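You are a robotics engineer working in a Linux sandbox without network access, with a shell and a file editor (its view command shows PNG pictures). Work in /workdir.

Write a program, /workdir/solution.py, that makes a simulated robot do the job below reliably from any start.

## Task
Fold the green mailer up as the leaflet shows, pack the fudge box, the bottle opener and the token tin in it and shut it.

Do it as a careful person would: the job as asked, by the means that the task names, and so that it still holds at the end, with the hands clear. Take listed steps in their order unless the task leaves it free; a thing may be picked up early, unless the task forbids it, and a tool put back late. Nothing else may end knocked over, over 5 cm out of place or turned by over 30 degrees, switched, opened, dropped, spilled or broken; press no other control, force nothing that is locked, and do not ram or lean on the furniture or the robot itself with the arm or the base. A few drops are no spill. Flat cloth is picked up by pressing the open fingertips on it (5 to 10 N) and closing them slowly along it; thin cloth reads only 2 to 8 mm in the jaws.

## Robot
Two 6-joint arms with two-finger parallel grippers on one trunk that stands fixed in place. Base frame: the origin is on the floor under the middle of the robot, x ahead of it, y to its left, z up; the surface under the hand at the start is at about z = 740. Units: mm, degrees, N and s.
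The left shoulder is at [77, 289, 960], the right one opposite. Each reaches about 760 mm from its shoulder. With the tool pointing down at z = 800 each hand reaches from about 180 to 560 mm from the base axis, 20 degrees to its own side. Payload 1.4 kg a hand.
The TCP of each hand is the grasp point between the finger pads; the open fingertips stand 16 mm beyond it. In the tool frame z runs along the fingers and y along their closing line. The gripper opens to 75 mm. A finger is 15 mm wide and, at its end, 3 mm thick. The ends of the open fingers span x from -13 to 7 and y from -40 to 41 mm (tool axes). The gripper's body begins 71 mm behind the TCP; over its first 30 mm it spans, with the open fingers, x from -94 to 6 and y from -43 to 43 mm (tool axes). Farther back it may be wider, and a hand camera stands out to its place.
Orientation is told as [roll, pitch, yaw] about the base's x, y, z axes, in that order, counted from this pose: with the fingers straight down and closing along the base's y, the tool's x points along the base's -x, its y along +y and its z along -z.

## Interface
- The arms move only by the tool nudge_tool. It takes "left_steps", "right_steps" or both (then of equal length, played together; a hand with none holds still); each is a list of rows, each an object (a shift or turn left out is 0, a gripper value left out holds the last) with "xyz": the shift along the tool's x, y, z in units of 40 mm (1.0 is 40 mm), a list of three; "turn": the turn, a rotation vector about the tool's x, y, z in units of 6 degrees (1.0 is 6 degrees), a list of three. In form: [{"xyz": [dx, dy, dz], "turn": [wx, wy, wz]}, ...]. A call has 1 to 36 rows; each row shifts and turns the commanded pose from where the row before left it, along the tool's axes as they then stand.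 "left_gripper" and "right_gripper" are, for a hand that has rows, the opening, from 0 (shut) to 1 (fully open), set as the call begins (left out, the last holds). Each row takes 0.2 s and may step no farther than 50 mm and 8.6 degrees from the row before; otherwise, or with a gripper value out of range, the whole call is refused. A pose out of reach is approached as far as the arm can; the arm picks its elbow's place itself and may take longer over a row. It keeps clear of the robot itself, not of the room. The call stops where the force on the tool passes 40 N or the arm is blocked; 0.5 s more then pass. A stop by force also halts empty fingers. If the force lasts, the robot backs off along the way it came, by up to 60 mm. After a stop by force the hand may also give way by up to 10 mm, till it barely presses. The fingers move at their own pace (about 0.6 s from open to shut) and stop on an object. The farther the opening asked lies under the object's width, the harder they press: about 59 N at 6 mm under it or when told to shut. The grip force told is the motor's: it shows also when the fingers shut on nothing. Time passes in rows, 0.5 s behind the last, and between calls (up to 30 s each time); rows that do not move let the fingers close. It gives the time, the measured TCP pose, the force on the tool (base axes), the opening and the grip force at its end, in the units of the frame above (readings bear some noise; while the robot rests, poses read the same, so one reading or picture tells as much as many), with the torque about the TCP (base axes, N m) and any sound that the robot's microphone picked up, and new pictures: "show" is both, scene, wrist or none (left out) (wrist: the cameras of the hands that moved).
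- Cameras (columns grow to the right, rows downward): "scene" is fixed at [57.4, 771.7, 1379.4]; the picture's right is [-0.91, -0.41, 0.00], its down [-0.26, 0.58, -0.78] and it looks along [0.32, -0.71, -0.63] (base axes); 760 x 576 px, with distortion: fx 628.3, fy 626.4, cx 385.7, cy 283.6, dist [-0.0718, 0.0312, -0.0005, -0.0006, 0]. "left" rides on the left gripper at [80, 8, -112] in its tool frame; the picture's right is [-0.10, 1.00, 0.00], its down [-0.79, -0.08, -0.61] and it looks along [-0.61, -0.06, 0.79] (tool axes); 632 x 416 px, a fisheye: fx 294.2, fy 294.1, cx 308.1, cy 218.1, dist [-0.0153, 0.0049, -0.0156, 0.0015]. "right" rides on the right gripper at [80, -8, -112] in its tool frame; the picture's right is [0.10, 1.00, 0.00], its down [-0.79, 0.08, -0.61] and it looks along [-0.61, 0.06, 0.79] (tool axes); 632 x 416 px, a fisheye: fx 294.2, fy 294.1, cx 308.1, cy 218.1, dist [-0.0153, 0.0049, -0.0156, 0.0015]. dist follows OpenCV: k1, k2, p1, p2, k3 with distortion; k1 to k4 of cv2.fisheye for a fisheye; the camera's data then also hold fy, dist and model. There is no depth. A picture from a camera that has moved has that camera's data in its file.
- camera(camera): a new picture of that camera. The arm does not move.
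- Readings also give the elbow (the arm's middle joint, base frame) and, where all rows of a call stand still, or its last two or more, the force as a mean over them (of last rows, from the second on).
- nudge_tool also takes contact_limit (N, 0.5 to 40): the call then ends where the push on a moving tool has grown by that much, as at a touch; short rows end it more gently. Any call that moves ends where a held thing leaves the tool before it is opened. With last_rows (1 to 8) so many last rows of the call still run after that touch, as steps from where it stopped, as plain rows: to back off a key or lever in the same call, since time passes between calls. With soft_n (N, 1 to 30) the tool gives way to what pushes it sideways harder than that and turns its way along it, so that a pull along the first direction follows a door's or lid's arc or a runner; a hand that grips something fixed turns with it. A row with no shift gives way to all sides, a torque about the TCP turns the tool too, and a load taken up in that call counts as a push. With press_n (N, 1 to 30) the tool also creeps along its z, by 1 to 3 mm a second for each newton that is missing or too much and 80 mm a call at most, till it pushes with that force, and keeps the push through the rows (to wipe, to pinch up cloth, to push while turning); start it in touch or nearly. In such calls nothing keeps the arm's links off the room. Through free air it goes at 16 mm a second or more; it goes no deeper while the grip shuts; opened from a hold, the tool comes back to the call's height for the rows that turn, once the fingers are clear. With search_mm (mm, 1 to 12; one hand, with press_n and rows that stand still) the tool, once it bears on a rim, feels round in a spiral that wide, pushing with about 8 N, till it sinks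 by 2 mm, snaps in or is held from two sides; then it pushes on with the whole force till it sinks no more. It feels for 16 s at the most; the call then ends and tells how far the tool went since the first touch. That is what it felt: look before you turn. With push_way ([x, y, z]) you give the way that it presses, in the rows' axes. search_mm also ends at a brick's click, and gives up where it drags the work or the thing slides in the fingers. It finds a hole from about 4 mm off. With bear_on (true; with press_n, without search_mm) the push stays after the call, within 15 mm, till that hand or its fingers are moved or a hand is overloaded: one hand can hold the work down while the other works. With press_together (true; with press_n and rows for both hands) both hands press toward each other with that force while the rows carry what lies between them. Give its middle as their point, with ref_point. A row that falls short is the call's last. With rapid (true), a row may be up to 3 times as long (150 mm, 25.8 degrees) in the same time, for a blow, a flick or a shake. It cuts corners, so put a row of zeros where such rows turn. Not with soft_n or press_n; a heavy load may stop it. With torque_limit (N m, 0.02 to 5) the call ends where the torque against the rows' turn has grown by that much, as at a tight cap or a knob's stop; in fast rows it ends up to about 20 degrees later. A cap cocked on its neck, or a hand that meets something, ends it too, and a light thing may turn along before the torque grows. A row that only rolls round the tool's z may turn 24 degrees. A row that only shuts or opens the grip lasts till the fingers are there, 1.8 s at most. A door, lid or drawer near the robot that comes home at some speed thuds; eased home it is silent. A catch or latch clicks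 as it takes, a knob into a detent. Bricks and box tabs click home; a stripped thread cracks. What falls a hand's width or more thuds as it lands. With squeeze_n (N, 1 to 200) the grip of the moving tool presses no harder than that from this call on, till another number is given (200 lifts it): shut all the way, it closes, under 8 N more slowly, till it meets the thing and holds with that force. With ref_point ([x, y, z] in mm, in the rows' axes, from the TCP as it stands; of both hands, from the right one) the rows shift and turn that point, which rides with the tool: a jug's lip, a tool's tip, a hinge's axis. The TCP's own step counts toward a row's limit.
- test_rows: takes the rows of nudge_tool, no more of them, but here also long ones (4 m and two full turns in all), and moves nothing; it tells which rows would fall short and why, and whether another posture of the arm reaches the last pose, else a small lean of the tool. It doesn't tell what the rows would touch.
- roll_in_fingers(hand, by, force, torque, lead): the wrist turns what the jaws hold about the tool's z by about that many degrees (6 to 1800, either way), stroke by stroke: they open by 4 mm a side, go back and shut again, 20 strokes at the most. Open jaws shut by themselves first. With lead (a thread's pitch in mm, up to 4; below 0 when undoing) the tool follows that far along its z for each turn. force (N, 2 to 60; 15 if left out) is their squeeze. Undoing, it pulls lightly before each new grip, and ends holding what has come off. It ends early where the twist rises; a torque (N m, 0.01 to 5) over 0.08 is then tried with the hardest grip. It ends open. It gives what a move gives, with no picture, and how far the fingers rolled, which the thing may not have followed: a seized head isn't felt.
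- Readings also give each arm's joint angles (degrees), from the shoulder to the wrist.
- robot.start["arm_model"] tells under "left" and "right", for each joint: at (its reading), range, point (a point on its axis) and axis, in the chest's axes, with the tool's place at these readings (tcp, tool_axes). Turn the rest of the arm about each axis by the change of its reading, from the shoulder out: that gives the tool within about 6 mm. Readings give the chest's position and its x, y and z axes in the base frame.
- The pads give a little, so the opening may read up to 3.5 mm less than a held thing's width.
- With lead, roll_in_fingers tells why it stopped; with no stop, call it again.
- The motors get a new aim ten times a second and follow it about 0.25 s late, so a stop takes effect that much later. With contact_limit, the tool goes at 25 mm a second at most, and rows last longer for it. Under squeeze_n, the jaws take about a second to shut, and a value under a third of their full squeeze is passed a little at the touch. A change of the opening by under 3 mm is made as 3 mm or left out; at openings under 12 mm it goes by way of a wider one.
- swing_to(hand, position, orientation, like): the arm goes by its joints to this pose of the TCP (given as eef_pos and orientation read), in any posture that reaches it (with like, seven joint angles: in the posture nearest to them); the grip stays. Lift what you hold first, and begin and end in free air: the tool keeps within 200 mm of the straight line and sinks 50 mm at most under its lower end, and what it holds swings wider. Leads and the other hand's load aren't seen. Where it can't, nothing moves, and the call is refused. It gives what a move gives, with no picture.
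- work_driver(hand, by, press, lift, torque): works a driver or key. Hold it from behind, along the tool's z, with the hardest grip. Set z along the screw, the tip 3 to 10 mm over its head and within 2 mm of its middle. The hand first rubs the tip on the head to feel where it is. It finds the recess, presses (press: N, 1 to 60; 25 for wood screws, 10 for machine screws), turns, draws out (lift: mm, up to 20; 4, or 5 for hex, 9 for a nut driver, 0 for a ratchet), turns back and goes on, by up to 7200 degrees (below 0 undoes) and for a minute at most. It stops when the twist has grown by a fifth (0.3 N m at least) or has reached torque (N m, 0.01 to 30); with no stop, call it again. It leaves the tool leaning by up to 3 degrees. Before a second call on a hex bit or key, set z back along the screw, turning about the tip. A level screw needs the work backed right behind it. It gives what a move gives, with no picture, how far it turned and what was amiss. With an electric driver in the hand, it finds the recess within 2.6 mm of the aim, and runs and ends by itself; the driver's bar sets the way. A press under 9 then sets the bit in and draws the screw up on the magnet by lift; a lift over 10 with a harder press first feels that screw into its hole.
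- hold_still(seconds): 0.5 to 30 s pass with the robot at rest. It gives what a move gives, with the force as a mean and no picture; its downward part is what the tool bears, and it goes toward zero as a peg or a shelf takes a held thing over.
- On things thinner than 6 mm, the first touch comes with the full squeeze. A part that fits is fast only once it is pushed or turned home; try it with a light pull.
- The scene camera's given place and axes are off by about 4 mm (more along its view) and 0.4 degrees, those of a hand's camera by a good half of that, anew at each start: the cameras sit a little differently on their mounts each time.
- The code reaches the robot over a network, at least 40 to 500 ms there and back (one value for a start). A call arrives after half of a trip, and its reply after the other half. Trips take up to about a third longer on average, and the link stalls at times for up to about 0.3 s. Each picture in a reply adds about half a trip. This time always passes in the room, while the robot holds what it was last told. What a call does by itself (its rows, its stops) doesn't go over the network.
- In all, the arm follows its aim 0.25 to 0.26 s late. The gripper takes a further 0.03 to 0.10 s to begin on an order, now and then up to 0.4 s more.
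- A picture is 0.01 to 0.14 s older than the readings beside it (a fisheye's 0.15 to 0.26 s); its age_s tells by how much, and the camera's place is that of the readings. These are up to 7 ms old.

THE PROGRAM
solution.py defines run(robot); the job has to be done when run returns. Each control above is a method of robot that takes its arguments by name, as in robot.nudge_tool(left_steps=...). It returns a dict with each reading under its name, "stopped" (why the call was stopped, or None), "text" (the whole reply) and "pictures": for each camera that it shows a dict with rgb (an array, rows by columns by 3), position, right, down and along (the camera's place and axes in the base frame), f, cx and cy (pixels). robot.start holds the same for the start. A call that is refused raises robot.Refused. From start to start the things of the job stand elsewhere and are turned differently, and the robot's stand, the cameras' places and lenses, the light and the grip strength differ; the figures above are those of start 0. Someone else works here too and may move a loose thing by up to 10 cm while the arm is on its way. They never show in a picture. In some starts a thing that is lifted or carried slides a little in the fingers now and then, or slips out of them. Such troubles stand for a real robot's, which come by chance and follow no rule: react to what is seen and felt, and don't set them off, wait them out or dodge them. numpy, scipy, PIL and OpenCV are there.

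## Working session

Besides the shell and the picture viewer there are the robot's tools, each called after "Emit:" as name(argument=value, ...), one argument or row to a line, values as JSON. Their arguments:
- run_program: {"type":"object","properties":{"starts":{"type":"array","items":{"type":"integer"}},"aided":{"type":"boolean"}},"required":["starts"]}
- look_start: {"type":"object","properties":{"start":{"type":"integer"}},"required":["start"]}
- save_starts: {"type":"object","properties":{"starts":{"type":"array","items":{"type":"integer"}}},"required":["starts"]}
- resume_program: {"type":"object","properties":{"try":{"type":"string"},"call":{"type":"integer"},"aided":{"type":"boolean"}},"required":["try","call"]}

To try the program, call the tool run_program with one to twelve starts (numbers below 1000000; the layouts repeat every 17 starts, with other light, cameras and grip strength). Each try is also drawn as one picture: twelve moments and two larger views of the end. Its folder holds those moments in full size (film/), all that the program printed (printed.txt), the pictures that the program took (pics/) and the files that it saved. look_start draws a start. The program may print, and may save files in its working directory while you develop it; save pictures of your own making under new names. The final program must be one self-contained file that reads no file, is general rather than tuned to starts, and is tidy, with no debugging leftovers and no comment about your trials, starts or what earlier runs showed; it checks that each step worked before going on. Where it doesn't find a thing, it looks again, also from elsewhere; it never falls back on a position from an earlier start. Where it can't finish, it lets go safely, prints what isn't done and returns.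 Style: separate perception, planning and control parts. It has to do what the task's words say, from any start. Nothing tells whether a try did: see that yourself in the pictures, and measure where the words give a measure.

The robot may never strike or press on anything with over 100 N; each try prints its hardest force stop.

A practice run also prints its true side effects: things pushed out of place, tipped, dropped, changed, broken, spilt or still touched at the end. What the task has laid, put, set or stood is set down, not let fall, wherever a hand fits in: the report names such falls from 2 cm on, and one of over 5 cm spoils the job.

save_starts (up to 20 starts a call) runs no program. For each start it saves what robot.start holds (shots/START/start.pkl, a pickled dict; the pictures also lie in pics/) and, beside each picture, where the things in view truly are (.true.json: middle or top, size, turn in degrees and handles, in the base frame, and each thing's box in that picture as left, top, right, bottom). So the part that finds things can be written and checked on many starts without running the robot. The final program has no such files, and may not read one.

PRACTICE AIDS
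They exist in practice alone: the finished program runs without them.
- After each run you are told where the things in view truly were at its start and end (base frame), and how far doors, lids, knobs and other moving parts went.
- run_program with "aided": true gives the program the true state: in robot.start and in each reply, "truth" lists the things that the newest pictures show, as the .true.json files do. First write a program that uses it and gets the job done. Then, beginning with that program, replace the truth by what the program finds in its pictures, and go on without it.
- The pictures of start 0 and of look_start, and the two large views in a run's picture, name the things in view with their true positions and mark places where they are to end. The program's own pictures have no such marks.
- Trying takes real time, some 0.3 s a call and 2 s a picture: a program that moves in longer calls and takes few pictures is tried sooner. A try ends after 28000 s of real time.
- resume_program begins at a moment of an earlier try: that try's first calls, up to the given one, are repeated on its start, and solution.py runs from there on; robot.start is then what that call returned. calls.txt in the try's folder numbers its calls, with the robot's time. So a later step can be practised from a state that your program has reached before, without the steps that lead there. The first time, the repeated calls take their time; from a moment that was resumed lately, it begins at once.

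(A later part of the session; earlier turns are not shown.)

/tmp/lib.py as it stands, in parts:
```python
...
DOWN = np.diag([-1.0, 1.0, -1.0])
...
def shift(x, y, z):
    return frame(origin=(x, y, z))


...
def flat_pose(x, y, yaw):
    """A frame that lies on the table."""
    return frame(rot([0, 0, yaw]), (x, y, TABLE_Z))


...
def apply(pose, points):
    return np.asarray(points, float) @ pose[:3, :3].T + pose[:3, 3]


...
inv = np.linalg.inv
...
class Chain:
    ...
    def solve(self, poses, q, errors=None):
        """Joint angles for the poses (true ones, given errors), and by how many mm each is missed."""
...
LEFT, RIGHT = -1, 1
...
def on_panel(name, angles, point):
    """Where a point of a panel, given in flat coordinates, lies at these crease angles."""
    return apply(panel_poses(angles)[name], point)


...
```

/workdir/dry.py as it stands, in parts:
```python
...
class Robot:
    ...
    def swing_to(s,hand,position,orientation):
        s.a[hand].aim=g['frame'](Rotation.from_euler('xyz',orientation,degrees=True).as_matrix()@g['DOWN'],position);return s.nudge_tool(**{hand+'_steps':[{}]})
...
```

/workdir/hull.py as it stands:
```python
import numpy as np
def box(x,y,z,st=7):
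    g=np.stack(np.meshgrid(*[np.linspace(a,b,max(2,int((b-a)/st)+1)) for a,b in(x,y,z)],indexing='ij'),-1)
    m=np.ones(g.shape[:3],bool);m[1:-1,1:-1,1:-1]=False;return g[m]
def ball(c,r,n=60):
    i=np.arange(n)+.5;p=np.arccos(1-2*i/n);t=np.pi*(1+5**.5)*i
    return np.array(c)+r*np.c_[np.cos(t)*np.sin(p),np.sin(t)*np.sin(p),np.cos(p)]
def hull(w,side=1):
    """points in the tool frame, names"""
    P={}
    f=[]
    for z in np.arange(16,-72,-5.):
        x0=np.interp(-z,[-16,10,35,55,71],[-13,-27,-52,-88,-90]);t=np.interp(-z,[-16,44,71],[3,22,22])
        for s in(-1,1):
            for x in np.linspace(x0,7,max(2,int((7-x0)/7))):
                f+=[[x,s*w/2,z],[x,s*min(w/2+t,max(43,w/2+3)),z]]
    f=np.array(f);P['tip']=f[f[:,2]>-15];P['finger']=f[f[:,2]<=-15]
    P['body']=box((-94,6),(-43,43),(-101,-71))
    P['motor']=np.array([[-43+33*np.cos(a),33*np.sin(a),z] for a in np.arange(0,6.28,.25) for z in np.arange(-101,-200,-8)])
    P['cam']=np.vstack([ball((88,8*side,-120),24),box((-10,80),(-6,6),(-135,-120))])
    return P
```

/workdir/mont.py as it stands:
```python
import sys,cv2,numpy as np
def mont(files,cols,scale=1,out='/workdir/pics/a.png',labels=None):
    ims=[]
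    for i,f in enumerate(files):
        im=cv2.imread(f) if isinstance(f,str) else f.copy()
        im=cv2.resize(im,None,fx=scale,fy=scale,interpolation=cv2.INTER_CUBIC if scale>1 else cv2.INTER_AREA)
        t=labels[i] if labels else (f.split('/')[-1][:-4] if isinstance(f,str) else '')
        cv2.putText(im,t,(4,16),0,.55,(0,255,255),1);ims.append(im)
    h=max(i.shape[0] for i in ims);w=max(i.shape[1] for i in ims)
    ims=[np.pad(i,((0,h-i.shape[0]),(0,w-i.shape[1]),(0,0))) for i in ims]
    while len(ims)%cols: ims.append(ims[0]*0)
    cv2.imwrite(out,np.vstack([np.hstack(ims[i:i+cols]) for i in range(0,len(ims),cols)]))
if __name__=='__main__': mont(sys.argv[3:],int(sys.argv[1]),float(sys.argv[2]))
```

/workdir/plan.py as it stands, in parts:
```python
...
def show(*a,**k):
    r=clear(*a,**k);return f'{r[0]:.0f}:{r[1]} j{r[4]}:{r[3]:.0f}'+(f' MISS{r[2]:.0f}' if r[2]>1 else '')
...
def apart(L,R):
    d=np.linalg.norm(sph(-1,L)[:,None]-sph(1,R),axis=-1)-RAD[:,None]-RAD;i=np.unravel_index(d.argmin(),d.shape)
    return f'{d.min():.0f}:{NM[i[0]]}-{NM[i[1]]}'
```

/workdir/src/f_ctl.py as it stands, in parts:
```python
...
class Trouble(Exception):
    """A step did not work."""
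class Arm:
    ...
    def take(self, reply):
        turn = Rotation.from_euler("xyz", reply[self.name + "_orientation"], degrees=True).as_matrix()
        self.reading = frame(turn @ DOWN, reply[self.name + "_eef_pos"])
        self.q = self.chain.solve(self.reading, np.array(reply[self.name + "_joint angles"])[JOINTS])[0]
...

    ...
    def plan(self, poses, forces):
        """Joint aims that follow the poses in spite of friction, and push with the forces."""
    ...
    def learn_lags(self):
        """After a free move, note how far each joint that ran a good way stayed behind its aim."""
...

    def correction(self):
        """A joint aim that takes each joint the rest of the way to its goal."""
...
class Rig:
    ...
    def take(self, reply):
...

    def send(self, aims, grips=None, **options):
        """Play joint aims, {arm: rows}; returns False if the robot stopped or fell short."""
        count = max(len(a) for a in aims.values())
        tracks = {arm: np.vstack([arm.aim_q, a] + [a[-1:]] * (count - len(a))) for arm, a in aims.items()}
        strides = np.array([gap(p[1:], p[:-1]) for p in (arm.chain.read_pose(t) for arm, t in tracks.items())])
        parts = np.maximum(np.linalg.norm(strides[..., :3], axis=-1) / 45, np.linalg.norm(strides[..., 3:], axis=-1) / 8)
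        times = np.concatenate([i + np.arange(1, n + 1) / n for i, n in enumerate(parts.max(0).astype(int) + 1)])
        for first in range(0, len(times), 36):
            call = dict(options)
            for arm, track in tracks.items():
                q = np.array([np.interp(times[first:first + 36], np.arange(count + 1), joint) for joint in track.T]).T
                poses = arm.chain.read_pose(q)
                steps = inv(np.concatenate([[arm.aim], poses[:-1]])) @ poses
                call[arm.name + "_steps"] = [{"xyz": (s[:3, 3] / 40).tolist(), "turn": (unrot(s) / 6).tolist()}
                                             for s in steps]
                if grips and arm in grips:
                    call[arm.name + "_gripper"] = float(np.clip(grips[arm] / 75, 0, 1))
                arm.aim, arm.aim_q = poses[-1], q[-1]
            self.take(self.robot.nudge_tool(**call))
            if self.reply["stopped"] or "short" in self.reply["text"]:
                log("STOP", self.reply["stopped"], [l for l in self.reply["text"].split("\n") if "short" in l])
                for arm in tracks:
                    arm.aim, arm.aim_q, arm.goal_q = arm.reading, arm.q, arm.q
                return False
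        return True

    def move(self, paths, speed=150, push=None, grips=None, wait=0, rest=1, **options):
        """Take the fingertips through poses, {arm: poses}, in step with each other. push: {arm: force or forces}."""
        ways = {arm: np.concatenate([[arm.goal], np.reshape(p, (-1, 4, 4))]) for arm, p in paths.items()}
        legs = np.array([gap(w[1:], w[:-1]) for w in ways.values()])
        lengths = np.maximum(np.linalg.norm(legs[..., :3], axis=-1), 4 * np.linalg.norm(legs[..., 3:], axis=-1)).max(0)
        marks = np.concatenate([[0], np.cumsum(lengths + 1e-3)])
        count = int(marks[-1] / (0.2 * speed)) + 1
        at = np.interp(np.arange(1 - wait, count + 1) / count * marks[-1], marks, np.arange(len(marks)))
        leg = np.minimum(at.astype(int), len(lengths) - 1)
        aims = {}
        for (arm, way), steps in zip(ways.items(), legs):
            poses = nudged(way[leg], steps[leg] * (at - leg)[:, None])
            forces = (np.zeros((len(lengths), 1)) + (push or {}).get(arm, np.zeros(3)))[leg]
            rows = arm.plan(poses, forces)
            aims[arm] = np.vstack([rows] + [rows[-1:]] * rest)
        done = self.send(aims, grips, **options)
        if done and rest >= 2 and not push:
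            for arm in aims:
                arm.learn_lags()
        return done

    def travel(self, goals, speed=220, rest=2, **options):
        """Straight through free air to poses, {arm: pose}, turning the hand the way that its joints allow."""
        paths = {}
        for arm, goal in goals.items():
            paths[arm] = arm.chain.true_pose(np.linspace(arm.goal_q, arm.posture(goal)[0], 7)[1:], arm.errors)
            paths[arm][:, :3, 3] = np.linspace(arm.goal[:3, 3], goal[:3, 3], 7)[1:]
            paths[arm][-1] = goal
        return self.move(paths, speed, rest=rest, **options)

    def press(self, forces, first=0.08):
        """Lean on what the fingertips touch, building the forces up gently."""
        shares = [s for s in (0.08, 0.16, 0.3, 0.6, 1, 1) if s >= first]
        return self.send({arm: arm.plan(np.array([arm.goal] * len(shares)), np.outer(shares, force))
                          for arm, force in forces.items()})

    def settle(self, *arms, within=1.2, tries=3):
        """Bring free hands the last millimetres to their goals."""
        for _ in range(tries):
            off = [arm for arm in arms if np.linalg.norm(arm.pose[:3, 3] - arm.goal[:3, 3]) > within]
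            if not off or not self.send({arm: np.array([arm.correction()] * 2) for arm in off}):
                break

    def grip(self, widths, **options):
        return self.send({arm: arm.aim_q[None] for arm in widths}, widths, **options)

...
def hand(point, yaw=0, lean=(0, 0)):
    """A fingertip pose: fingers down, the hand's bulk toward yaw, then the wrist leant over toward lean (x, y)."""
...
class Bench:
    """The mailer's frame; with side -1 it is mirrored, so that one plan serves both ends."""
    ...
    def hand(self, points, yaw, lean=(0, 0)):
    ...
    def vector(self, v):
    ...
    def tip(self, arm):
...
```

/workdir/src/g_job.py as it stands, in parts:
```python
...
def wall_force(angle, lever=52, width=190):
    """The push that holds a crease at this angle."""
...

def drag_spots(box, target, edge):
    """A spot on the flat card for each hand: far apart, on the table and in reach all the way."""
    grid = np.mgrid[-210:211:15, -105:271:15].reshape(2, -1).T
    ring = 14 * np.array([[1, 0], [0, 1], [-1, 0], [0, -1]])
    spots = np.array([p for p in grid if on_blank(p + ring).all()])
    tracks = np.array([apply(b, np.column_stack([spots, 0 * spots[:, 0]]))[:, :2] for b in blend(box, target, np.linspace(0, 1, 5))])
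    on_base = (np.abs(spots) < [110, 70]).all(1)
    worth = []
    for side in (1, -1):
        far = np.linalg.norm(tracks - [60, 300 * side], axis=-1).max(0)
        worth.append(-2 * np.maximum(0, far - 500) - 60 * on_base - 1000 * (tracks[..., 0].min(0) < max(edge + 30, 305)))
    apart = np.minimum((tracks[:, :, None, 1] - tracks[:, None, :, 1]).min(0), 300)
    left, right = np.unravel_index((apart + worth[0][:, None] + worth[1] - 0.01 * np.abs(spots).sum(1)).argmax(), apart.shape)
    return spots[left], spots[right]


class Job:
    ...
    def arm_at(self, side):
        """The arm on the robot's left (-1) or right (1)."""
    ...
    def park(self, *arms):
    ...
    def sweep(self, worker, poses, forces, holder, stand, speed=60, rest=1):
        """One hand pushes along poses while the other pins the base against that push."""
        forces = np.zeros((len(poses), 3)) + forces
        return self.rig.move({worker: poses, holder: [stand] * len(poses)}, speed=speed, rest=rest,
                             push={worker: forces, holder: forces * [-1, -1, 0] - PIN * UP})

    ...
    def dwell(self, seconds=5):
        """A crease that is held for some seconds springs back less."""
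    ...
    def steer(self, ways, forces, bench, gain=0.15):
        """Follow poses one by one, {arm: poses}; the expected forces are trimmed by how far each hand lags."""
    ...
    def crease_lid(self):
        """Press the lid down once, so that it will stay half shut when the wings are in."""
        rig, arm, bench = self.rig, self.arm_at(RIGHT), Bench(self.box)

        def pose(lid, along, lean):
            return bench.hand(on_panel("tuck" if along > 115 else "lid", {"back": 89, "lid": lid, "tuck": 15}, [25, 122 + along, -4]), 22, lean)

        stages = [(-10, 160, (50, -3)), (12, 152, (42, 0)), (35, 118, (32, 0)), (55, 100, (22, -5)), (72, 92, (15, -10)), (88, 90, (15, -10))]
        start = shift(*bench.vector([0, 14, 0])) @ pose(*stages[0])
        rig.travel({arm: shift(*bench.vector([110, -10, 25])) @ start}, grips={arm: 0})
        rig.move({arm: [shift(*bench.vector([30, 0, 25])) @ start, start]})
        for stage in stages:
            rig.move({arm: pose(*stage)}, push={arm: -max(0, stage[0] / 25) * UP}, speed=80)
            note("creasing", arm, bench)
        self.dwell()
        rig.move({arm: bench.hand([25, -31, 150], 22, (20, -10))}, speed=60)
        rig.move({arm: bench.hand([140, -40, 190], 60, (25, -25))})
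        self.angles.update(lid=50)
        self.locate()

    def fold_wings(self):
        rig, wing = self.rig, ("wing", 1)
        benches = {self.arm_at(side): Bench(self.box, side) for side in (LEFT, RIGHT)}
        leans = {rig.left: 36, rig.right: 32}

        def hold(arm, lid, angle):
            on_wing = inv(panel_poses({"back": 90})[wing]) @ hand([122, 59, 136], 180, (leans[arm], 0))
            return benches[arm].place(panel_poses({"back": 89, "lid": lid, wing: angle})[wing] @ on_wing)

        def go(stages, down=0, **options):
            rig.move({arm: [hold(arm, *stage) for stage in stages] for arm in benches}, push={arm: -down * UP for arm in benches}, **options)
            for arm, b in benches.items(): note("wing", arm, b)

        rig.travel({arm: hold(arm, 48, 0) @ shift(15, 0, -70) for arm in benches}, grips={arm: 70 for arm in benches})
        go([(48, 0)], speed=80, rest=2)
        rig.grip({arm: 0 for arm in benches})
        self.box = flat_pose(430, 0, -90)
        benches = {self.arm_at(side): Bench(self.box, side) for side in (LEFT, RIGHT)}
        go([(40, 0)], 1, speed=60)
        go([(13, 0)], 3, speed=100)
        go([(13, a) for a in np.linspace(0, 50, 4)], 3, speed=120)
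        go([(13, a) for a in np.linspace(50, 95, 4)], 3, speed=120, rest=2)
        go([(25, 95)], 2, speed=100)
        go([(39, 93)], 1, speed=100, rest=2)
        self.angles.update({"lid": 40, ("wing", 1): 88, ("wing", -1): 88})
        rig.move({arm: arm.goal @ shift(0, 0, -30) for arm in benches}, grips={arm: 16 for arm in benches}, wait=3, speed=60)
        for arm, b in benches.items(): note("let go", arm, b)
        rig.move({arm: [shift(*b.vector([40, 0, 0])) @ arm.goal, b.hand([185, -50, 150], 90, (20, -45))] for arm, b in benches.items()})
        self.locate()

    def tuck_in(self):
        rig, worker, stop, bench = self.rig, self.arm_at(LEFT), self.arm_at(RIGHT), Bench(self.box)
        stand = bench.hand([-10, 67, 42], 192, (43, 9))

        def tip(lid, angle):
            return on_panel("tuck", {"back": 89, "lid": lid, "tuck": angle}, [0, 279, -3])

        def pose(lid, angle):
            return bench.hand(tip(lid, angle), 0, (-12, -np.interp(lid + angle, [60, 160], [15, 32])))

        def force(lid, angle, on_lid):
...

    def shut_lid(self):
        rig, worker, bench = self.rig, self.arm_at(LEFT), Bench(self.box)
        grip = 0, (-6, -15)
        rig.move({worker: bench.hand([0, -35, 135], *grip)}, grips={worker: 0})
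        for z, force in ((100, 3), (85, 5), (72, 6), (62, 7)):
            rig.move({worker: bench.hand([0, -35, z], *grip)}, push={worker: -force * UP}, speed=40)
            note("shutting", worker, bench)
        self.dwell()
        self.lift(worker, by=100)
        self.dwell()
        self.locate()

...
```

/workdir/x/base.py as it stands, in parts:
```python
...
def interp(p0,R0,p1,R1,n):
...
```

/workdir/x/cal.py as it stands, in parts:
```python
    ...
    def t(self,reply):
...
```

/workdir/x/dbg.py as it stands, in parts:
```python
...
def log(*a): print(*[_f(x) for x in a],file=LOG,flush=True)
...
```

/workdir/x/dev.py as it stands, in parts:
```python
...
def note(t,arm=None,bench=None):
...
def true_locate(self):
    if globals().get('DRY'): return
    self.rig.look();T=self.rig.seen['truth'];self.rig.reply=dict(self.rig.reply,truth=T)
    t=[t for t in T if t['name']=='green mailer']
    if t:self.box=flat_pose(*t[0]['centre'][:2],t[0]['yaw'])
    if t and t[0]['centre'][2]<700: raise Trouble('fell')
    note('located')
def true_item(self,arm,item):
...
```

```bash
cd /workdir && python3 - <<'E'
p='src/g_job.py';s=open(p).read()
s=s.replace("bench.hand([-10, 67, 42], 192, (43, 9))","bench.hand([-10, 67, 42], 192, (46, 9))")
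s=s.replace("bench.hand(tip(lid, angle), 0, (-12, -np","bench.hand(tip(lid, angle), 0, (-25, -np")
s=s.replace("grip = 0, (-6, -15)","grip = 0, (-15, -15)")
open(p,'w').write(s)
p='src/f_ctl.py';s=open(p).read()
s=s.replace('''                for arm in tracks:
                    arm.aim, arm.aim_q, arm.goal_q = arm.reading, arm.q, arm.q
                return False
        return True
''','''                reason = self.reply["stopped"] or "a hand fell short of its pose"
                for arm in tracks:
                    self.anchor(arm)
                raise Trouble(reason)

    def anchor(self, arm):
        """After a stop, give the arm a known aim again: the pose that it is in."""
        arm.aim, arm.aim_q, arm.goal_q = arm.reading, arm.q, arm.q
        turn = Rotation.from_matrix(arm.aim[:3, :3] @ DOWN).as_euler("xyz", degrees=True)
        try:
            self.take(self.robot.swing_to(hand=arm.name, position=arm.aim[:3, 3].tolist(), orientation=turn.tolist()))
        except self.robot.Refused as e:
            log("refused", e)
''')
s=s.replace('''"""Play joint aims, {arm: rows}; returns False if the robot stopped or fell short."""''','''"""Play joint aims, {arm: rows}."""''')
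s=s.replace('''        done = self.send(aims, grips, **options)
        if done and rest >= 2 and not push:
            for arm in aims:
                arm.learn_lags()
        return done
''','''        self.send(aims, grips, **options)
        if rest >= 2 and not push:
            for arm in aims:
                arm.learn_lags()
''')
s=s.replace("return self.move(paths, speed, rest=rest, **options)","self.move(paths, speed, rest=rest, **options)")
s=s.replace('''        return self.send({arm: arm.plan(np.array([arm.goal] * len(shares)), np.outer(shares, force))
                          for arm''','''        self.send({arm: arm.plan(np.array([arm.goal] * len(shares)), np.outer(shares, force))
                   for arm''')
s=s.replace('''            if not off or not self.send({arm: np.array([arm.correction()] * 2) for arm in off}):
                break
''','''            if off:
                self.send({arm: np.array([arm.correction()] * 2) for arm in off})
''')
s=s.replace("return self.send({arm: arm.aim_q[None] for arm in widths}","self.send({arm: arm.aim_q[None] for arm in widths}")
open(p,'w').write(s)
p='src/g_job.py';s=open(p).read()
s=s.replace("return self.rig.move({worker: poses, holder","self.rig.move({worker: poses, holder")
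s=s.replace('''        self.dwell()
        self.locate()

    STEPS''','''        self.dwell()
        self.locate()
        self.rig.anchor(worker);log(self.rig.reply["text"][:600])
        note("anchored", worker, bench)
        self.park(*self.rig.arms)
        note("parked", worker, bench)
        self.locate()

    STEPS''')
open(p,'w').write(s)
E
./mk 41 tuck_in shut_lid
```

```text
resume 041_start16 call 388 t 784.6 784.6 tuck_in.pkl
dry ok 23 calls 50 s
tuck_in:move({stop: [shift(*bench.vector([x, 12, 0])) @  => right lid:finger=9
tuck_in:move({stop: stand, worker: pose(45, 0)}, speed=5 => right lid:finger=1
tuck_in:steer({worker: [pose(*stage[:2]) for stage in st => left tuck:finger=9 | right lid:finger=1 | left tuck:body=5 | left tuck:body=1 | left tuck:body=3 | left tuck:body=7
tuck_in:move({worker: [shift(*bench.vector(v)) @ worker. => right lid:finger=0
shut_lid:move({worker: bench.hand([0, -35, z], *grip)}, p => left lid:finger=6 tuck:finger=6 | left lid:finger=0 tuck:finger=0
shut_lid:lift(worker, by=100) => left lid:finger=0 tuck:finger=1
```

Emit:
resume_program(
  try="041_start16",
  call=388,
  aided=true,
)

```text
start 16: the program ran to its end; ended at 841 s after 28 calls; force stops 0; side effects: none; picture: runs/042_start16/film.png
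truly, at the start (base frame, mm): green mailer middle [448.0, 8.0, 741.0], turned -94.0 degrees; fudge box middle [599.0, 433.0, 748.0], turned 173.0 degrees; green mailer inside top [452.0, 7.0, 743.0], turned -94.0 degrees; bottle opener middle [699.0, -274.0, 748.0], turned -14.0 degrees; token tin middle [587.0, -212.0, 748.0], turned 62.0 degrees; green mailer left front ear middle [367.0, 134.0, 741.0], turned to -0.0 degrees (shut 90.0, open 0.0); green mailer front wall middle [358.0, 13.0, 741.0], turned to -0.0 degrees (shut 90.0, open 0.0); green mailer left outer wall middle [456.0, 137.0, 741.0], turned to -0.0 degrees (shut 90.0, open 0.0); green mailer left wall top middle [459.0, 172.0, 741.0], turned to 0.0 degrees (shut 90.0, open 0.0); green mailer right front ear middle [351.0, -108.0, 741.0], turned to -0.0 degrees (shut 90.0, open 0.0); green mailer left inner wall middle [461.0, 206.0, 741.0], turned to 0.0 degrees (shut 90.0, open 0.0); green mailer left back ear middle [545.0, 123.0, 741.0], turned to 0.0 degrees (shut 90.0, open 0.0); green mailer right outer wall middle [440.0, -122.0, 741.0], turned to -0.0 degrees (shut 90.0, open 0.0); green mailer back wall middle [538.0, 2.0, 741.0], turned to -0.0 degrees (shut 90.0, open 0.0); green mailer right wall top middle [437.0, -157.0, 741.0], turned to 0.0 degrees (shut 90.0, open 0.0); green mailer right inner wall middle [435.0, -191.0, 741.0], turned to 0.0 degrees (shut 90.0, open 0.0)
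truly, at the end (base frame, mm): green mailer middle [414.0, -11.0, 741.0], turned -86.0 degrees; fudge box middle [439.0, 21.0, 751.0], turned 92.0 degrees; green mailer inside top [418.0, -11.0, 743.0], turned -86.0 degrees; bottle opener middle [390.0, 11.0, 751.0], turned 93.0 degrees; green mailer right wall top middle [420.0, -106.0, 804.0], turned to 94.5 degrees (shut 90.0, open 0.0); green mailer right front ear middle [387.0, -109.0, 772.0], turned to 89.5 degrees (shut 90.0, open 0.0); green mailer right lid wing middle [415.0, -99.0, 802.0], turned to 88.5 degrees (shut 90.0, open 0.0); green mailer right outer wall middle [420.0, -110.0, 773.0], turned to 89.6 degrees (shut 90.0, open 0.0); green mailer left wall top middle [407.0, 84.0, 804.0], turned to 93.5 degrees (shut 90.0, open 0.0); green mailer right inner wall middle [420.0, -103.0, 773.0], turned to 84.8 degrees (shut 90.0, open 0.0); green mailer left lid wing middle [403.0, 76.0, 802.0], turned to 88.5 degrees (shut 90.0, open 0.0); green mailer left outer wall middle [407.0, 87.0, 773.0], turned to 89.6 degrees (shut 90.0, open 0.0); green mailer left inner wall middle [408.0, 80.0, 773.0], turned to 85.9 degrees (shut 90.0, open 0.0); green mailer tuck flap middle [336.0, -17.0, 850.0], turned to 3.8 degrees (shut 90.0, open 0.0); green mailer lid middle [417.0, -11.0, 823.0], turned to 69.8 degrees (shut 90.0, open 0.0); green mailer front wall middle [354.0, -15.0, 773.0], turned to 89.6 degrees (shut 90.0, open 0.0)
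truly, parts that move: green mailer left front ear turns from 90 (shut) to 0 (open) degrees: -0 at the start, -0 to -0 on the way, -0 at the end; green mailer front wall turns from 90 (shut) to 0 (open) degrees: -0 at the start, -0 to 89.8 on the way, 89.6 at the end; green mailer left outer wall turns from 90 (shut) to 0 (open) degrees: -0 at the start, -0 to 89.6 on the way, 89.6 at the end; green mailer left wall top turns from 90 (shut) to 0 (open) degrees: 0 at the start, 0 to 95 on the way, 93.5 at the end; green mailer right front ear turns from 90 (shut) to 0 (open) degrees: -0 at the start, -0 to 89.5 on the way, 89.5 at the end; green mailer left inner wall turns from 90 (shut) to 0 (open) degrees: 0 at the start, 0 to 88.1 on the way, 85.9 at the end; green mailer left back ear turns from 90 (shut) to 0 (open) degrees: 0 at the start, 0 to 0 on the way, 0 at the end; green mailer right outer wall turns from 90 (shut) to 0 (open) degrees: -0 at the start, -0 to 89.6 on the way, 89.6 at the end
```

```bash
cd /workdir && ./lg | cut -c1-200; ls runs/042_start16/film | tr '\n' ' '
```

```text
== tuck_in 784.6 | 
[[0 4 -4.7] [0 2.5 -3.1] [0 3.7 -3.2] [0 4.8 -3.1] [0 5.8 -2.9] [0 6.6 -2.7] [0 7.1 -2.8] [0 7.5 -3.2] [0 7.9 -3.9] [0 8.1 -4] [0 8.3 -3.3]] | 
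794.2 steer [ 1.7 -1.7  0.4] [-11.1 -52.8 158.3] lag [11.1 -11.1 2.5] load [0.7 1.1 -2.5] w 0 F [4 10] | L inner=85.7 L wing=88 L outer=89.6 L top=93.6 M=[425 -11 741 -87 0] R inner=84.7 R wing=88 R o
794.2 steer [ 0.5 -0.5  0.3] [-13.3 70.2 40.3] lag [3.3 -3.2 1.7] load [1.3 -4.5 1.2] w 0 F [4 10] | 
795.6 steer [ 2.  -1.9  1.1] [-2 -76.9 132.4] lag [2 -1.5 4.7] load [0.4 -0.7 0.4] w 0 F [6 4] | M=[421 -12 741 -86 0] front=89.5 lid=61.8 R outer=_
795.6 steer [ 0.8 -0.4  0.6] [-11.8 66.3 39.6] lag [1.9 0.7 2.4] load [0.7 -2.1 0.9] w 0 F [6 4] | 
797 steer [ 1.8 -2.5  1.1] [1 -78.9 123.5] lag [-1 -3.7 -0] load [0.1 -0.3 0.4] w 0 F [3 10] | lid=65.3
797 steer [ 1.  -0.3  1. ] [-11.7 66.1 39.6] lag [1.7 0.9 2.4] load [1.2 -3.3 1.4] w 0 F [3 10] | 
798.3 steer [ 1.4 -3.   0.8] [2.5 -78.6 113.5] lag [-2.5 -3.4 -1.9] load [0.7 0.9 -0.5] w 0 F [4 10] | lid=69
798.3 steer [ 1.3 -0.   1.3] [-11.8 65.6 39.9] lag [1.8 1.4 2.1] load [1.4 -4 1.9] w 0 F [4 10] | 
799.6 steer [ 1.2 -3.8  0.3] [1.7 -70.9 108.5] lag [-1.7 -5.8 -3.3] load [1 1.4 -0.9] w 0 F [3 11] | lid=70.8
799.6 steer [1.6 0.2 1.6] [-11.8 65.1 39.9] lag [1.8 1.9 2.1] load [1.8 -4.9 2.2] w 0 F [3 11] | 
800.8 steer [ 1.  -4.1  0.1] [0.9 -64.6 103.5] lag [-0.9 -3.8 -1.4] load [1 2 -1.4] w 0 F [5 10] | lid=72.7
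800.8 steer [1.8 0.6 1.9] [-11.8 64.9 39.7] lag [1.8 2.1 2.3] load [2 -5.2 2.5] w 0 F [5 10] | 
802 steer [ 1.  -4.1 -0.1] [0.4 -54.8 102] lag [-0.4 -3.9 -1.3] load [0.5 2.1 -2] w 0 F [4 12] | 
802 steer [2.1 0.9 2.2] [-12 64.4 40] lag [2 2.6 2] load [2.3 -5.4 2.7] w 0 F [4 12] | 
803.2 steer [ 1.5 -4.1  0.2] [-3.1 -44.5 95.1] lag [3.1 -5.6 2.2] load [0.3 1.4 -1.8] w 0 F [3 8] | M=[419 -11 741 -86 0] lid=75.2
803.2 steer [2.5 1.5 2.5] [-12.1 63.4 40] lag [2.1 3.5 2] load [2.4 -5.2 2.6] w 0 F [3 8] | 
804.6 steer [ 2.  -4.1  0. ] [-2.4 -36.7 92.6] lag [2.4 -9 -1.3] load [0.5 0.7 -2.8] w 0 F [4 4] | 
804.6 steer [2.7 2.1 2.8] [-11.7 62.5 40.2] lag [1.7 4.4 1.8] load [2.3 -4.5 2.5] w 0 F [4 4] | 
805.8 steer [ 1.9 -4.1 -0.9] [1.3 -35.3 86] lag [-1.3 -12.6 -6] load [-1.6 -2.3 -0.8] w 0 F [4 5] | lid=79.3
805.8 steer [2.9 3.  3.1] [-11.4 61.6 40.3] lag [1.4 5.4 1.7] load [2.3 -3.7 2.7] w 0 F [4 5] | 
807.1 steer [ 1.5 -4.1 -2.1] [3 -34.7 76.9] lag [-3 -15 -8.2] load [-2.1 -2.7 -1.7] w 0 F [5 6] | lid=85.2
807.1 steer [3.2 3.8 3.3] [-11.6 61.5 40.3] lag [1.6 5.5 1.7] load [2.4 -3.1 2.9] w 0 F [5 6] | 
810.4 located | M=[413 -11 741 -86 0] R front ear=89.5 R outer=89.6 lid=71.6 L outer=_ back=_
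== shut_lid 810.4 | 
814.7 shutting [-1.9 -40.1 95.3] lag [1.9 5.1 4.7] load [1.9 2.1 -4.4] w 0 F [3 6] | L outer=89.6 lid=73.8 R front ear=_
816.1 shutting [-1.7 -42.3 75.6] lag [1.7 7.3 9.4] load [0.2 0.8 -3.5] w 0 F [5 7] | R front ear=89.5 back=91.2 lid=84.9 R inner=_ R outer=_
817.5 shutting [-1.3 -42.9 69.3] lag [1.3 7.9 2.7] load [2.5 3.1 -8.2] w 0 F [10 7] | lid=87.9 tuck flap=6.5
819 shutting [-1.1 -42.9 67.7] lag [1.1 7.9 -5.7] load [5.8 6.2 -14.3] w 0 F [16 6] | tuck flap=1.9
824.8 held | 
833.3 held | R inner=84.8 R outer=89.6 lid=69.8 tuck flap=3.8 L inner=_ L outer=_
833.3 located | 
t: 834.8 | 
left_eef_pos: [370.4 -33.2 935.4] | 
left_orientation: [18.6 -20.5 -88.2] | 
left_wrist_force: [0.8 -0.6 -0.6] | 
left_ft_torque: [-0.03 0.01 0.02] | 
left_gripper_width: 13.9 | 
left_grip_force: 0 | 
left_joint angles: [51.3 24.1 0 88.1 40.6 93.2 -34.2] | 
left_elbow: [140.1 199.8 1200.8] | 
right_eef_pos: [501.5 -184.7 818.3] | 
right_orientation: [6.8 -41.8 78.8] | 
right_wrist_force: [5.8 -0.1 -0.9] | 
right_ft_torque: [0.07 -0.04 0.01] | 
right_gripper_width: 0 | 
right_grip_force: 43.4 | 
right_joint angles: [4.6 45.7 0 81.5 47.7 48 -74.8] | 
right_elbow: [268 -283 1145.1] | 
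ches | 
834.8 anchored [2.5 -33.6 165.7] lag [-0.6 0.7 0.5] load [0 0.1 -1.4] w 13.9 F [1 5] | 
840.1 parked [-398.2 -87.4 209.3] lag [0.3 1.9 0.7] load [0.4 -0.4 2.3] w 13.9 F [5 3] | L inner=85.9 L outer=89.6 front=_ back=_
840.1 located | 
== end 840.1 | 
00_529s.png 01_559s.png 02_589s.png 03_620s.png 04_654s.png 05_688s.png 06_765s.png 07_806s.png 08_811s.png 09_834s.png 10_840s.png 11_841s.png 
```

```bash
cd /workdir && grep steer runs/042_start16/log.txt | awk 'NR%2==1' | sed 's/.*\] lag/lag/; s/load.*M=/M=/; s/R .*lid=/lid=/' | cut -c1-150; python3 mont.py 3 0.8 runs/042_start16/film/07_806s.png runs/042_start16/film/08_811s.png runs/042_start16/film/11_841s.png
```

```text
lag [11.1, -11.1, 2.5] M=[425.0, -11.0, 741.0, -87.0, 0] lid=49.5 tuck flap=10.7
lag [2.0, -1.5, 4.7] M=[421.0, -12.0, 741.0, -86.0, 0] lid=61.8 tuck flap=10.7
lag [-1.0, -3.7, -0.0] M=[421.0, -12.0, 741.0, -86.0, 0] lid=65.3 tuck flap=11.3
lag [-2.5, -3.4, -1.9] M=[421.0, -12.0, 741.0, -86.0, 0] lid=69.0 tuck flap=11.5
lag [-1.7, -5.8, -3.3] M=[420.0, -12.0, 741.0, -86.0, 0] lid=70.8 tuck flap=11.0
lag [-0.9, -3.8, -1.4] M=[420.0, -12.0, 741.0, -86.0, 0] lid=72.7 tuck flap=10.8
lag [-0.4, -3.9, -1.3] M=[420.0, -11.0, 741.0, -86.0, 0] lid=73.1 tuck flap=10.4
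lag [3.1, -5.6, 2.2] M=[419.0, -11.0, 741.0, -86.0, 0] lid=75.2 tuck flap=10.0
lag [2.4, -9.0, -1.3] M=[418.0, -11.0, 741.0, -86.0, 0] lid=75.6 tuck flap=9.9
lag [-1.3, -12.6, -6.0] M=[418.0, -11.0, 741.0, -86.0, 0] lid=79.3 tuck flap=9.9
lag [-3.0, -15.0, -8.2] M=[418.0, -11.0, 741.0, -86.0, 0] lid=85.2 tuck flap=9.9
```

```bash
cd /workdir && python3 - <<'E'
p='src/g_job.py';s=open(p).read()
i=s.index("    def tuck_in(self):");j=s.index("    def shut_lid(self):")
s=s[:i]+'''    def push_tuck(self, stages, lever, hold):
        """Fold the tuck through stages of (lid, tuck, torque on the lid), while the other hand backs the box."""
        worker, stop, bench = self.arm_at(LEFT), self.arm_at(RIGHT), Bench(self.box)
        forces = np.array([tuck_force(*stage, lever) for stage in stages])
        log(forces)
        self.steer({worker: [hold(*stage[:2]) for stage in stages], stop: [stop.goal] * len(stages)},
                   {worker: bench.vector(forces), stop: bench.vector(forces * [0, -1, 0])}, bench)

    def tuck_in(self):
        """First the finger's side bends the tuck by its edge, then the fingertip leads it behind the front wall."""
        rig, worker, stop, bench = self.rig, self.arm_at(LEFT), self.arm_at(RIGHT), Bench(self.box)
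        lid, tuck = self.angles["lid"], self.angles["tuck"]

        def by_edge(lid, tuck):
            lean = np.interp(lid + tuck, [50, 150], [14, -10])
            return bench.hand(on_tuck(lid, tuck, 58, 1.3), 0, (-27, lean)) @ shift(0, -8, 17)

        def by_face(lid, tuck):
            return bench.hand(on_tuck(lid, tuck, 42, -3), 0, (-27, -np.interp(lid + tuck, [60, 160], [15, 32])))

        stand, aside = bench.hand([-10, 67, 42], 192, (48, 9)), bench.hand([165, 75, 70], 170, (45, -5))
        start = shift(*bench.vector([0, -14, 6])) @ by_edge(lid, tuck)
        rig.travel({stop: aside, worker: shift(*bench.vector([-70, -25, 25])) @ start}, grips={stop: 0, worker: 0}, rest=0)
        rig.move({stop: [shift(*bench.vector([x, 12, 0])) @ stand for x in (90, 0)],
                  worker: [shift(*bench.vector([0, y, 0])) @ start for y in (-20, 0)]}, rest=2)
        rig.settle(worker)
        rig.move({stop: stand, worker: by_edge(lid, tuck)}, speed=40)
        note("at edge", worker, bench)
        first = max(lid + 5, 44)
        self.push_tuck([(first, tuck + 8, 100), (first + 3, 24, 150), (49, 42, 150), (49, 58, 120), (49, 74, 80), (49, 88, 50), (49, 98, 50)], 58, by_edge)
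        self.dwell()
        rig.move({worker: [by_edge(49, a) for a in (85, 70, 55)] + [shift(*bench.vector([0, -25, 8])) @ by_edge(49, 50)]}, speed=80)
        note("released", worker, bench)
        rig.move({worker: [shift(*bench.vector([0, -35, 25])) @ by_face(49, 45), by_face(49, 30)]}, rest=2)
        note("at face", worker, bench)
        rig.move({worker: by_face(49, 52)}, speed=50)
        self.push_tuck([(50, 64, 100), (51, 78, 100), (52, 92, 100), (53, 105, 100), (55, 114, 170), (61, 114, 240), (67, 113, 280)], 42, by_face)
        rig.move({worker: [shift(*bench.vector(v)) @ worker.goal for v in ([0, -14, 4], [0, -30, 25], [0, -30, 80])],
                  stop: [stand, shift(*bench.vector([0, 12, 0])) @ stand, aside]}, speed=100)
        self.angles.update(lid=68, tuck=104)
        self.locate()

'''+s[j:]
s=s.replace('''def drag_spots(''','''def on_tuck(lid, tuck, lever, height):
    return on_panel("tuck", {"back": 89, "lid": lid, "tuck": tuck}, [0, 236.7 + lever, height])


def tuck_force(lid, tuck, on_lid, lever):
    """The push that holds the tuck at its angle and leaves this torque (N mm) for the lid."""
    here = on_tuck(lid, tuck, lever, 0)
    levers = np.array([on_tuck(lid + 1, tuck, lever, 0) - here, on_tuck(lid, tuck + 1, lever, 0) - here])[:, 1:] / np.radians(1)
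    return [0, *np.linalg.solve(levers, [on_lid, wall_force(tuck, 1, 165)])]


def drag_spots(''')
s=s.replace('''        self.rig.anchor(worker);log(self.rig.reply["text"][:600])
        note("anchored", worker, bench)
        self.park(*self.rig.arms)
        note("parked", worker, bench)
        self.locate()
''','')
s=s.replace('''self.angles.update({"lid": 40, ("wing", 1): 88, ("wing", -1): 88})''','''self.angles.update({"lid": 38, "tuck": 4, ("wing", 1): 88, ("wing", -1): 88})''')
open(p,'w').write(s)
p='x/dev.py';s=open(p).read()
s=s.replace("    S=[s if","    if FIRST=='tuck_in': job.angles.update(lid=34,tuck=4)\n    S=[s if")
open(p,'w').write(s)
E
grep -n "lid=" runs/041_start16/log.txt | sed -n '/782.4\|784.6/p' | cut -c1-400; ./mk 41 tuck_in shut_lid; grep -n "^\[\[" /tmp/dry/log.txt
cat > /tmp/t.py <<'E'
exec(open('/workdir/plan.py').read())
bx=flat_pose(420,-10,-87);B=Bench(bx)
def by_edge(lid, tuck):
    lean = np.interp(lid + tuck, [50, 150], [14, -10])
    return B.hand(on_tuck(lid, tuck, 58, 1.3), 0, (-27, lean)) @ shift(0, -8, 17)
R=B.hand([-10, 67, 42], 192, (48,9))
for l,t in((33,4),(44,12),(49,42),(49,74),(49,98)): print(apply(inv(bx),by_edge(l,t)[:3,3]),on_tuck(l,t,58,1.3),apart(by_edge(l,t),R),show(-1,by_edge(l,t),bx,{'back':89,'lid':l,'tuck':t}))
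E
python3 /tmp/t.py
```

```text
69:782.4 let go [84.4, -39.0, 110.1] lag [-0.1, -1.4, -2.6] load [0.2, -1.6, 0.3] w 15.8 F [6, 6] L inner=85.6 L lid wing=85.5 L outer=89.6 L top=93.7 M=[422.0, 0.0, 741.0, -91.0, 0] R front ear=89.5 R inner=84.6 R lid wing=84.3 R outer=89.6 R top=94.7 lid=32.7 tuck flap=3.7
70:782.4 let go [85.0, -37.2, 110.7] lag [-0.7, -2.6, -1.2] load [0.6, -3.7, 0.7] w 15.8 F [6, 6] L inner=85.6 L lid wing=85.5 L outer=89.6 L top=93.7 M=[422.0, 0.0, 741.0, -91.0, 0] R front ear=89.5 R inner=84.6 R lid wing=84.3 R outer=89.6 R top=94.7 lid=32.7 tuck flap=3.7
71:784.6 located L inner=85.6 L lid wing=85.3 L outer=89.6 L top=93.7 M=[420.0, -10.0, 741.0, -87.0, 0] R front ear=89.5 R inner=84.6 R lid wing=84.0 R outer=89.6 R top=94.7 lid=32.4 tuck flap=3.9
resume 041_start16 call 388 t 784.6 784.6 tuck_in.pkl
dry ok 29 calls 61 s
tuck_in:move({stop: [shift(*bench.vector([x, 12, 0])) @  => right lid:body=7 ('wing', 1):body=10
tuck_in:move({stop: stand, worker: by_edge(lid, tuck)},  => right lid:body=0 ('wing', 1):body=10
push_tuck:steer({worker: [hold(*stage[:2]) for stage in st => left tuck:finger=5 | right lid:body=0 ('wing', 1):body=10 | left tuck:body=5 | left tuck:body=9 | left tuck:body=6
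tuck_in:move({worker: [shift(*bench.vector(v)) @ worker. => right lid:finger=0 ('wing', 1):body=9
shut_lid:move({worker: bench.hand([0, -35, z], *grip)}, p => left lid:finger=6 tuck:finger=6 | left lid:finger=0 tuck:finger=0
shut_lid:lift(worker, by=100) => left lid:finger=0 tuck:finger=1

3:[[0.0, 3.4, -4.0], [0.0, 2.5, -2.9], [0.0, 3.3, -2.8], [0.0, 4.0, -2.6], [0.0, 4.8, -2.2], [0.0, 5.3, -1.8], [0.0, 5.6, -1.7]]
21:[[0.0, 5.7, -3.4], [0.0, 6.2, -3.2], [0.0, 6.8, -3.1], [0.0, 7.6, -3.1], [0.0, 8.2, -3.7], [0.0, 8.4, -3.5], [0.0, 8.6, -2.9]]
[  7. -47. 196.] [  0. -35. 208.] 42:bodyC-fore2 15:finger-tuck j4:14
[  7. -77. 168.] [  0. -66. 181.] 46:bodyC-fore2 15:finger-tuck j4:28
[  8. -92. 126.] [  0. -83. 141.] 52:j5m-fore2 12:finger-tuck j4:49
[  8. -81.  95.] [  0. -74. 110.] 53:j5m-fore2 8:finger-tuck j4:62
[  8. -63.  77.] [  0. -58.  93.] 56:j5m-fore2 5:finger-tuck j3:66
```

```bash
cd /workdir && cat > /tmp/t.py <<'E'
exec(open('/workdir/plan.py').read())
bx=flat_pose(425,-5,-88);B=Bench(bx)
L=B.hand(on_tuck(33,4, 58, 1.3), 0, (-27, 14)) @ shift(0, -8, 17)
for yw in(170,180,192):
  for ln in((48,9),(48,14),(48,19)):
    R=B.hand([-10, 67, 42], yw, ln)
    print(yw,ln,apart(L,R),show(1,R,bx,{'back':89,'lid':31,'tuck':4,('wing',1):88,('wing',-1):88}),show(1,R,bx,{'back':89},names=('back',),skip=()))
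E
python3 /tmp/t.py
```

```text
170 (48, 9) 45:bodyC-fore2 0:finger-lid j5:40 0:tip-back j5:40
170 (48, 14) 47:bodyC-fore2 1:finger-lid j4:26 0:tip-back j4:26
170 (48, 19) 63:bodyC-fore2 2:finger-lid j4:4 MISS9 2:tip-back j4:4 MISS9
180 (48, 9) 44:bodyC-fore2 0:finger-lid j5:40 0:tip-back j5:40
180 (48, 14) 45:bodyC-fore2 0:finger-lid j4:29 1:tip-back j4:29
180 (48, 19) 58:bodyC-fore2 3:finger-lid j4:7 3:finger-back j4:7
192 (48, 9) 45:bodyC-fore2 0:finger-lid j5:40 0:tip-back j5:40
192 (48, 14) 44:bodyC-fore2 1:finger-lid j4:33 1:tip-back j4:33
192 (48, 19) 49:bodyC-fore2 4:finger-lid j4:16 3:tip-back j4:16
```

```bash
cd /workdir && python3 - <<'E'
p='src/g_job.py';s=open(p).read()
i=s.index("        lid, tuck = self.angles[\"lid\"], self.angles[\"tuck\"]\n");
s=s.replace("        lid, tuck = self.angles[\"lid\"], self.angles[\"tuck\"]\n","")
a=s.index("        stand, aside = bench.hand([-10, 67, 42]");b=s.index('        note("at edge"')
s=s[:a]+'''        stand, aside = bench.hand([-10, 65, 42], 192, (48, 14)), bench.hand([165, 75, 70], 170, (45, -5))
        rig.travel({stop: aside, worker: shift(*bench.vector([-70, -40, 30])) @ by_edge(35, 4)}, grips={stop: 0, worker: 0}, rest=0)
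        rig.move({stop: [shift(*bench.vector([x, 12, 0])) @ stand for x in (90, 0)]}, rest=0)
        rig.move({stop: stand}, speed=40)
        self.locate()
        bench, lid, tuck = Bench(self.box), self.angles["lid"], self.angles["tuck"]
        log(lid, tuck)
        rig.move({worker: [shift(*bench.vector([0, y, 6])) @ by_edge(lid, tuck) for y in (-34, -14)]}, rest=2)
        rig.settle(worker)
        rig.move({worker: by_edge(lid, tuck)}, speed=40)
'''+s[b:]
open(p,'w').write(s)
p='x/dev.py';s=open(p).read()
s=s.replace("    note('located')","""    for t in T:
        k={'green mailer lid':'lid','green mailer tuck flap':'tuck'}.get(t['name'])
        if k and self.angles.get('front'): self.angles[k]=t['now']
    note('located')""")
open(p,'w').write(s)
E
./mk 41 tuck_in shut_lid
```

```text
resume 041_start16 call 388 t 784.6 784.6 tuck_in.pkl
dry ok 31 calls 64 s
tuck_in:move({stop: [shift(*bench.vector([x, 12, 0])) @  => right lid:finger=10
tuck_in:move({stop: stand}, speed=40) => right lid:finger=0
push_tuck:steer({worker: [hold(*stage[:2]) for stage in st => left tuck:finger=5 | right lid:finger=0 | left tuck:body=5 | left tuck:body=9 | left tuck:body=6
tuck_in:move({worker: [shift(*bench.vector(v)) @ worker. => right lid:finger=0
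shut_lid:move({worker: bench.hand([0, -35, z], *grip)}, p => left lid:finger=6 tuck:finger=6 | left lid:finger=0 tuck:finger=0
shut_lid:lift(worker, by=100) => left lid:finger=0 tuck:finger=1
```

Emit:
resume_program(
  try="041_start16",
  call=388,
  aided=true,
)

```text
start 16: the program ran to its end; ended at 859 s after 38 calls; force stops 0; side effects: none; picture: runs/043_start16/film.png
truly, at the start (base frame, mm): green mailer middle [448.0, 8.0, 741.0], turned -94.0 degrees; fudge box middle [599.0, 433.0, 748.0], turned 173.0 degrees; green mailer inside top [452.0, 7.0, 743.0], turned -94.0 degrees; bottle opener middle [699.0, -274.0, 748.0], turned -14.0 degrees; token tin middle [587.0, -212.0, 748.0], turned 62.0 degrees; green mailer left front ear middle [367.0, 134.0, 741.0], turned to -0.0 degrees (shut 90.0, open 0.0); green mailer front wall middle [358.0, 13.0, 741.0], turned to -0.0 degrees (shut 90.0, open 0.0); green mailer left outer wall middle [456.0, 137.0, 741.0], turned to -0.0 degrees (shut 90.0, open 0.0); green mailer left wall top middle [459.0, 172.0, 741.0], turned to 0.0 degrees (shut 90.0, open 0.0); green mailer right front ear middle [351.0, -108.0, 741.0], turned to -0.0 degrees (shut 90.0, open 0.0); green mailer left inner wall middle [461.0, 206.0, 741.0], turned to 0.0 degrees (shut 90.0, open 0.0); green mailer left back ear middle [545.0, 123.0, 741.0], turned to 0.0 degrees (shut 90.0, open 0.0); green mailer right outer wall middle [440.0, -122.0, 741.0], turned to -0.0 degrees (shut 90.0, open 0.0); green mailer back wall middle [538.0, 2.0, 741.0], turned to -0.0 degrees (shut 90.0, open 0.0); green mailer right wall top middle [437.0, -157.0, 741.0], turned to 0.0 degrees (shut 90.0, open 0.0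); green mailer right inner wall middle [435.0, -191.0, 741.0], turned to 0.0 degrees (shut 90.0, open 0.0)
truly, at the end (base frame, mm): green mailer middle [442.0, -7.0, 741.0], turned -91.0 degrees; green mailer tuck flap middle [420.0, -7.0, 913.0], turned to 45.2 degrees (shut 90.0, open 0.0); green mailer right lid wing middle [451.0, -98.0, 844.0], turned to 82.3 degrees (shut 90.0, open 0.0); green mailer right wall top middle [440.0, -103.0, 804.0], turned to 94.8 degrees (shut 90.0, open 0.0); green mailer right outer wall middle [440.0, -106.0, 773.0], turned to 89.6 degrees (shut 90.0, open 0.0); green mailer right inner wall middle [440.0, -99.0, 773.0], turned to 84.6 degrees (shut 90.0, open 0.0); green mailer lid middle [474.0, -8.0, 855.0], turned to 29.3 degrees (shut 90.0, open 0.0); green mailer left lid wing middle [456.0, 82.0, 844.0], turned to 82.7 degrees (shut 90.0, open 0.0); green mailer front wall middle [383.0, -6.0, 773.0], turned to 89.8 degrees (shut 90.0, open 0.0); green mailer left wall top middle [445.0, 88.0, 804.0], turned to 93.8 degrees (shut 90.0, open 0.0); green mailer back wall middle [502.0, -9.0, 773.0], turned to 89.5 degrees (shut 90.0, open 0.0); green mailer left inner wall middle [445.0, 84.0, 773.0], turned to 85.6 degrees (shut 90.0, open 0.0); green mailer left outer wall middle [445.0, 91.0, 773.0], turned to 89.6 degrees (shut 90.0, open 0.0)
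truly, parts that move: green mailer left front ear turns from 90 (shut) to 0 (open) degrees: -0 at the start, -0 to -0 on the way, -0 at the end; green mailer front wall turns from 90 (shut) to 0 (open) degrees: -0 at the start, -0 to 89.8 on the way, 89.8 at the end; green mailer left outer wall turns from 90 (shut) to 0 (open) degrees: -0 at the start, -0 to 89.6 on the way, 89.6 at the end; green mailer left wall top turns from 90 (shut) to 0 (open) degrees: 0 at the start, 0 to 94.8 on the way, 93.8 at the end; green mailer right front ear turns from 90 (shut) to 0 (open) degrees: -0 at the start, -0 to 89.5 on the way, 89.5 at the end; green mailer left inner wall turns from 90 (shut) to 0 (open) degrees: 0 at the start, 0 to 85.7 on the way, 85.6 at the end; green mailer left back ear turns from 90 (shut) to 0 (open) degrees: 0 at the start, 0 to 0 on the way, 0 at the end; green mailer right outer wall turns from 90 (shut) to 0 (open) degrees: -0 at the start, -0 to 89.6 on the way, 89.6 at the end
```

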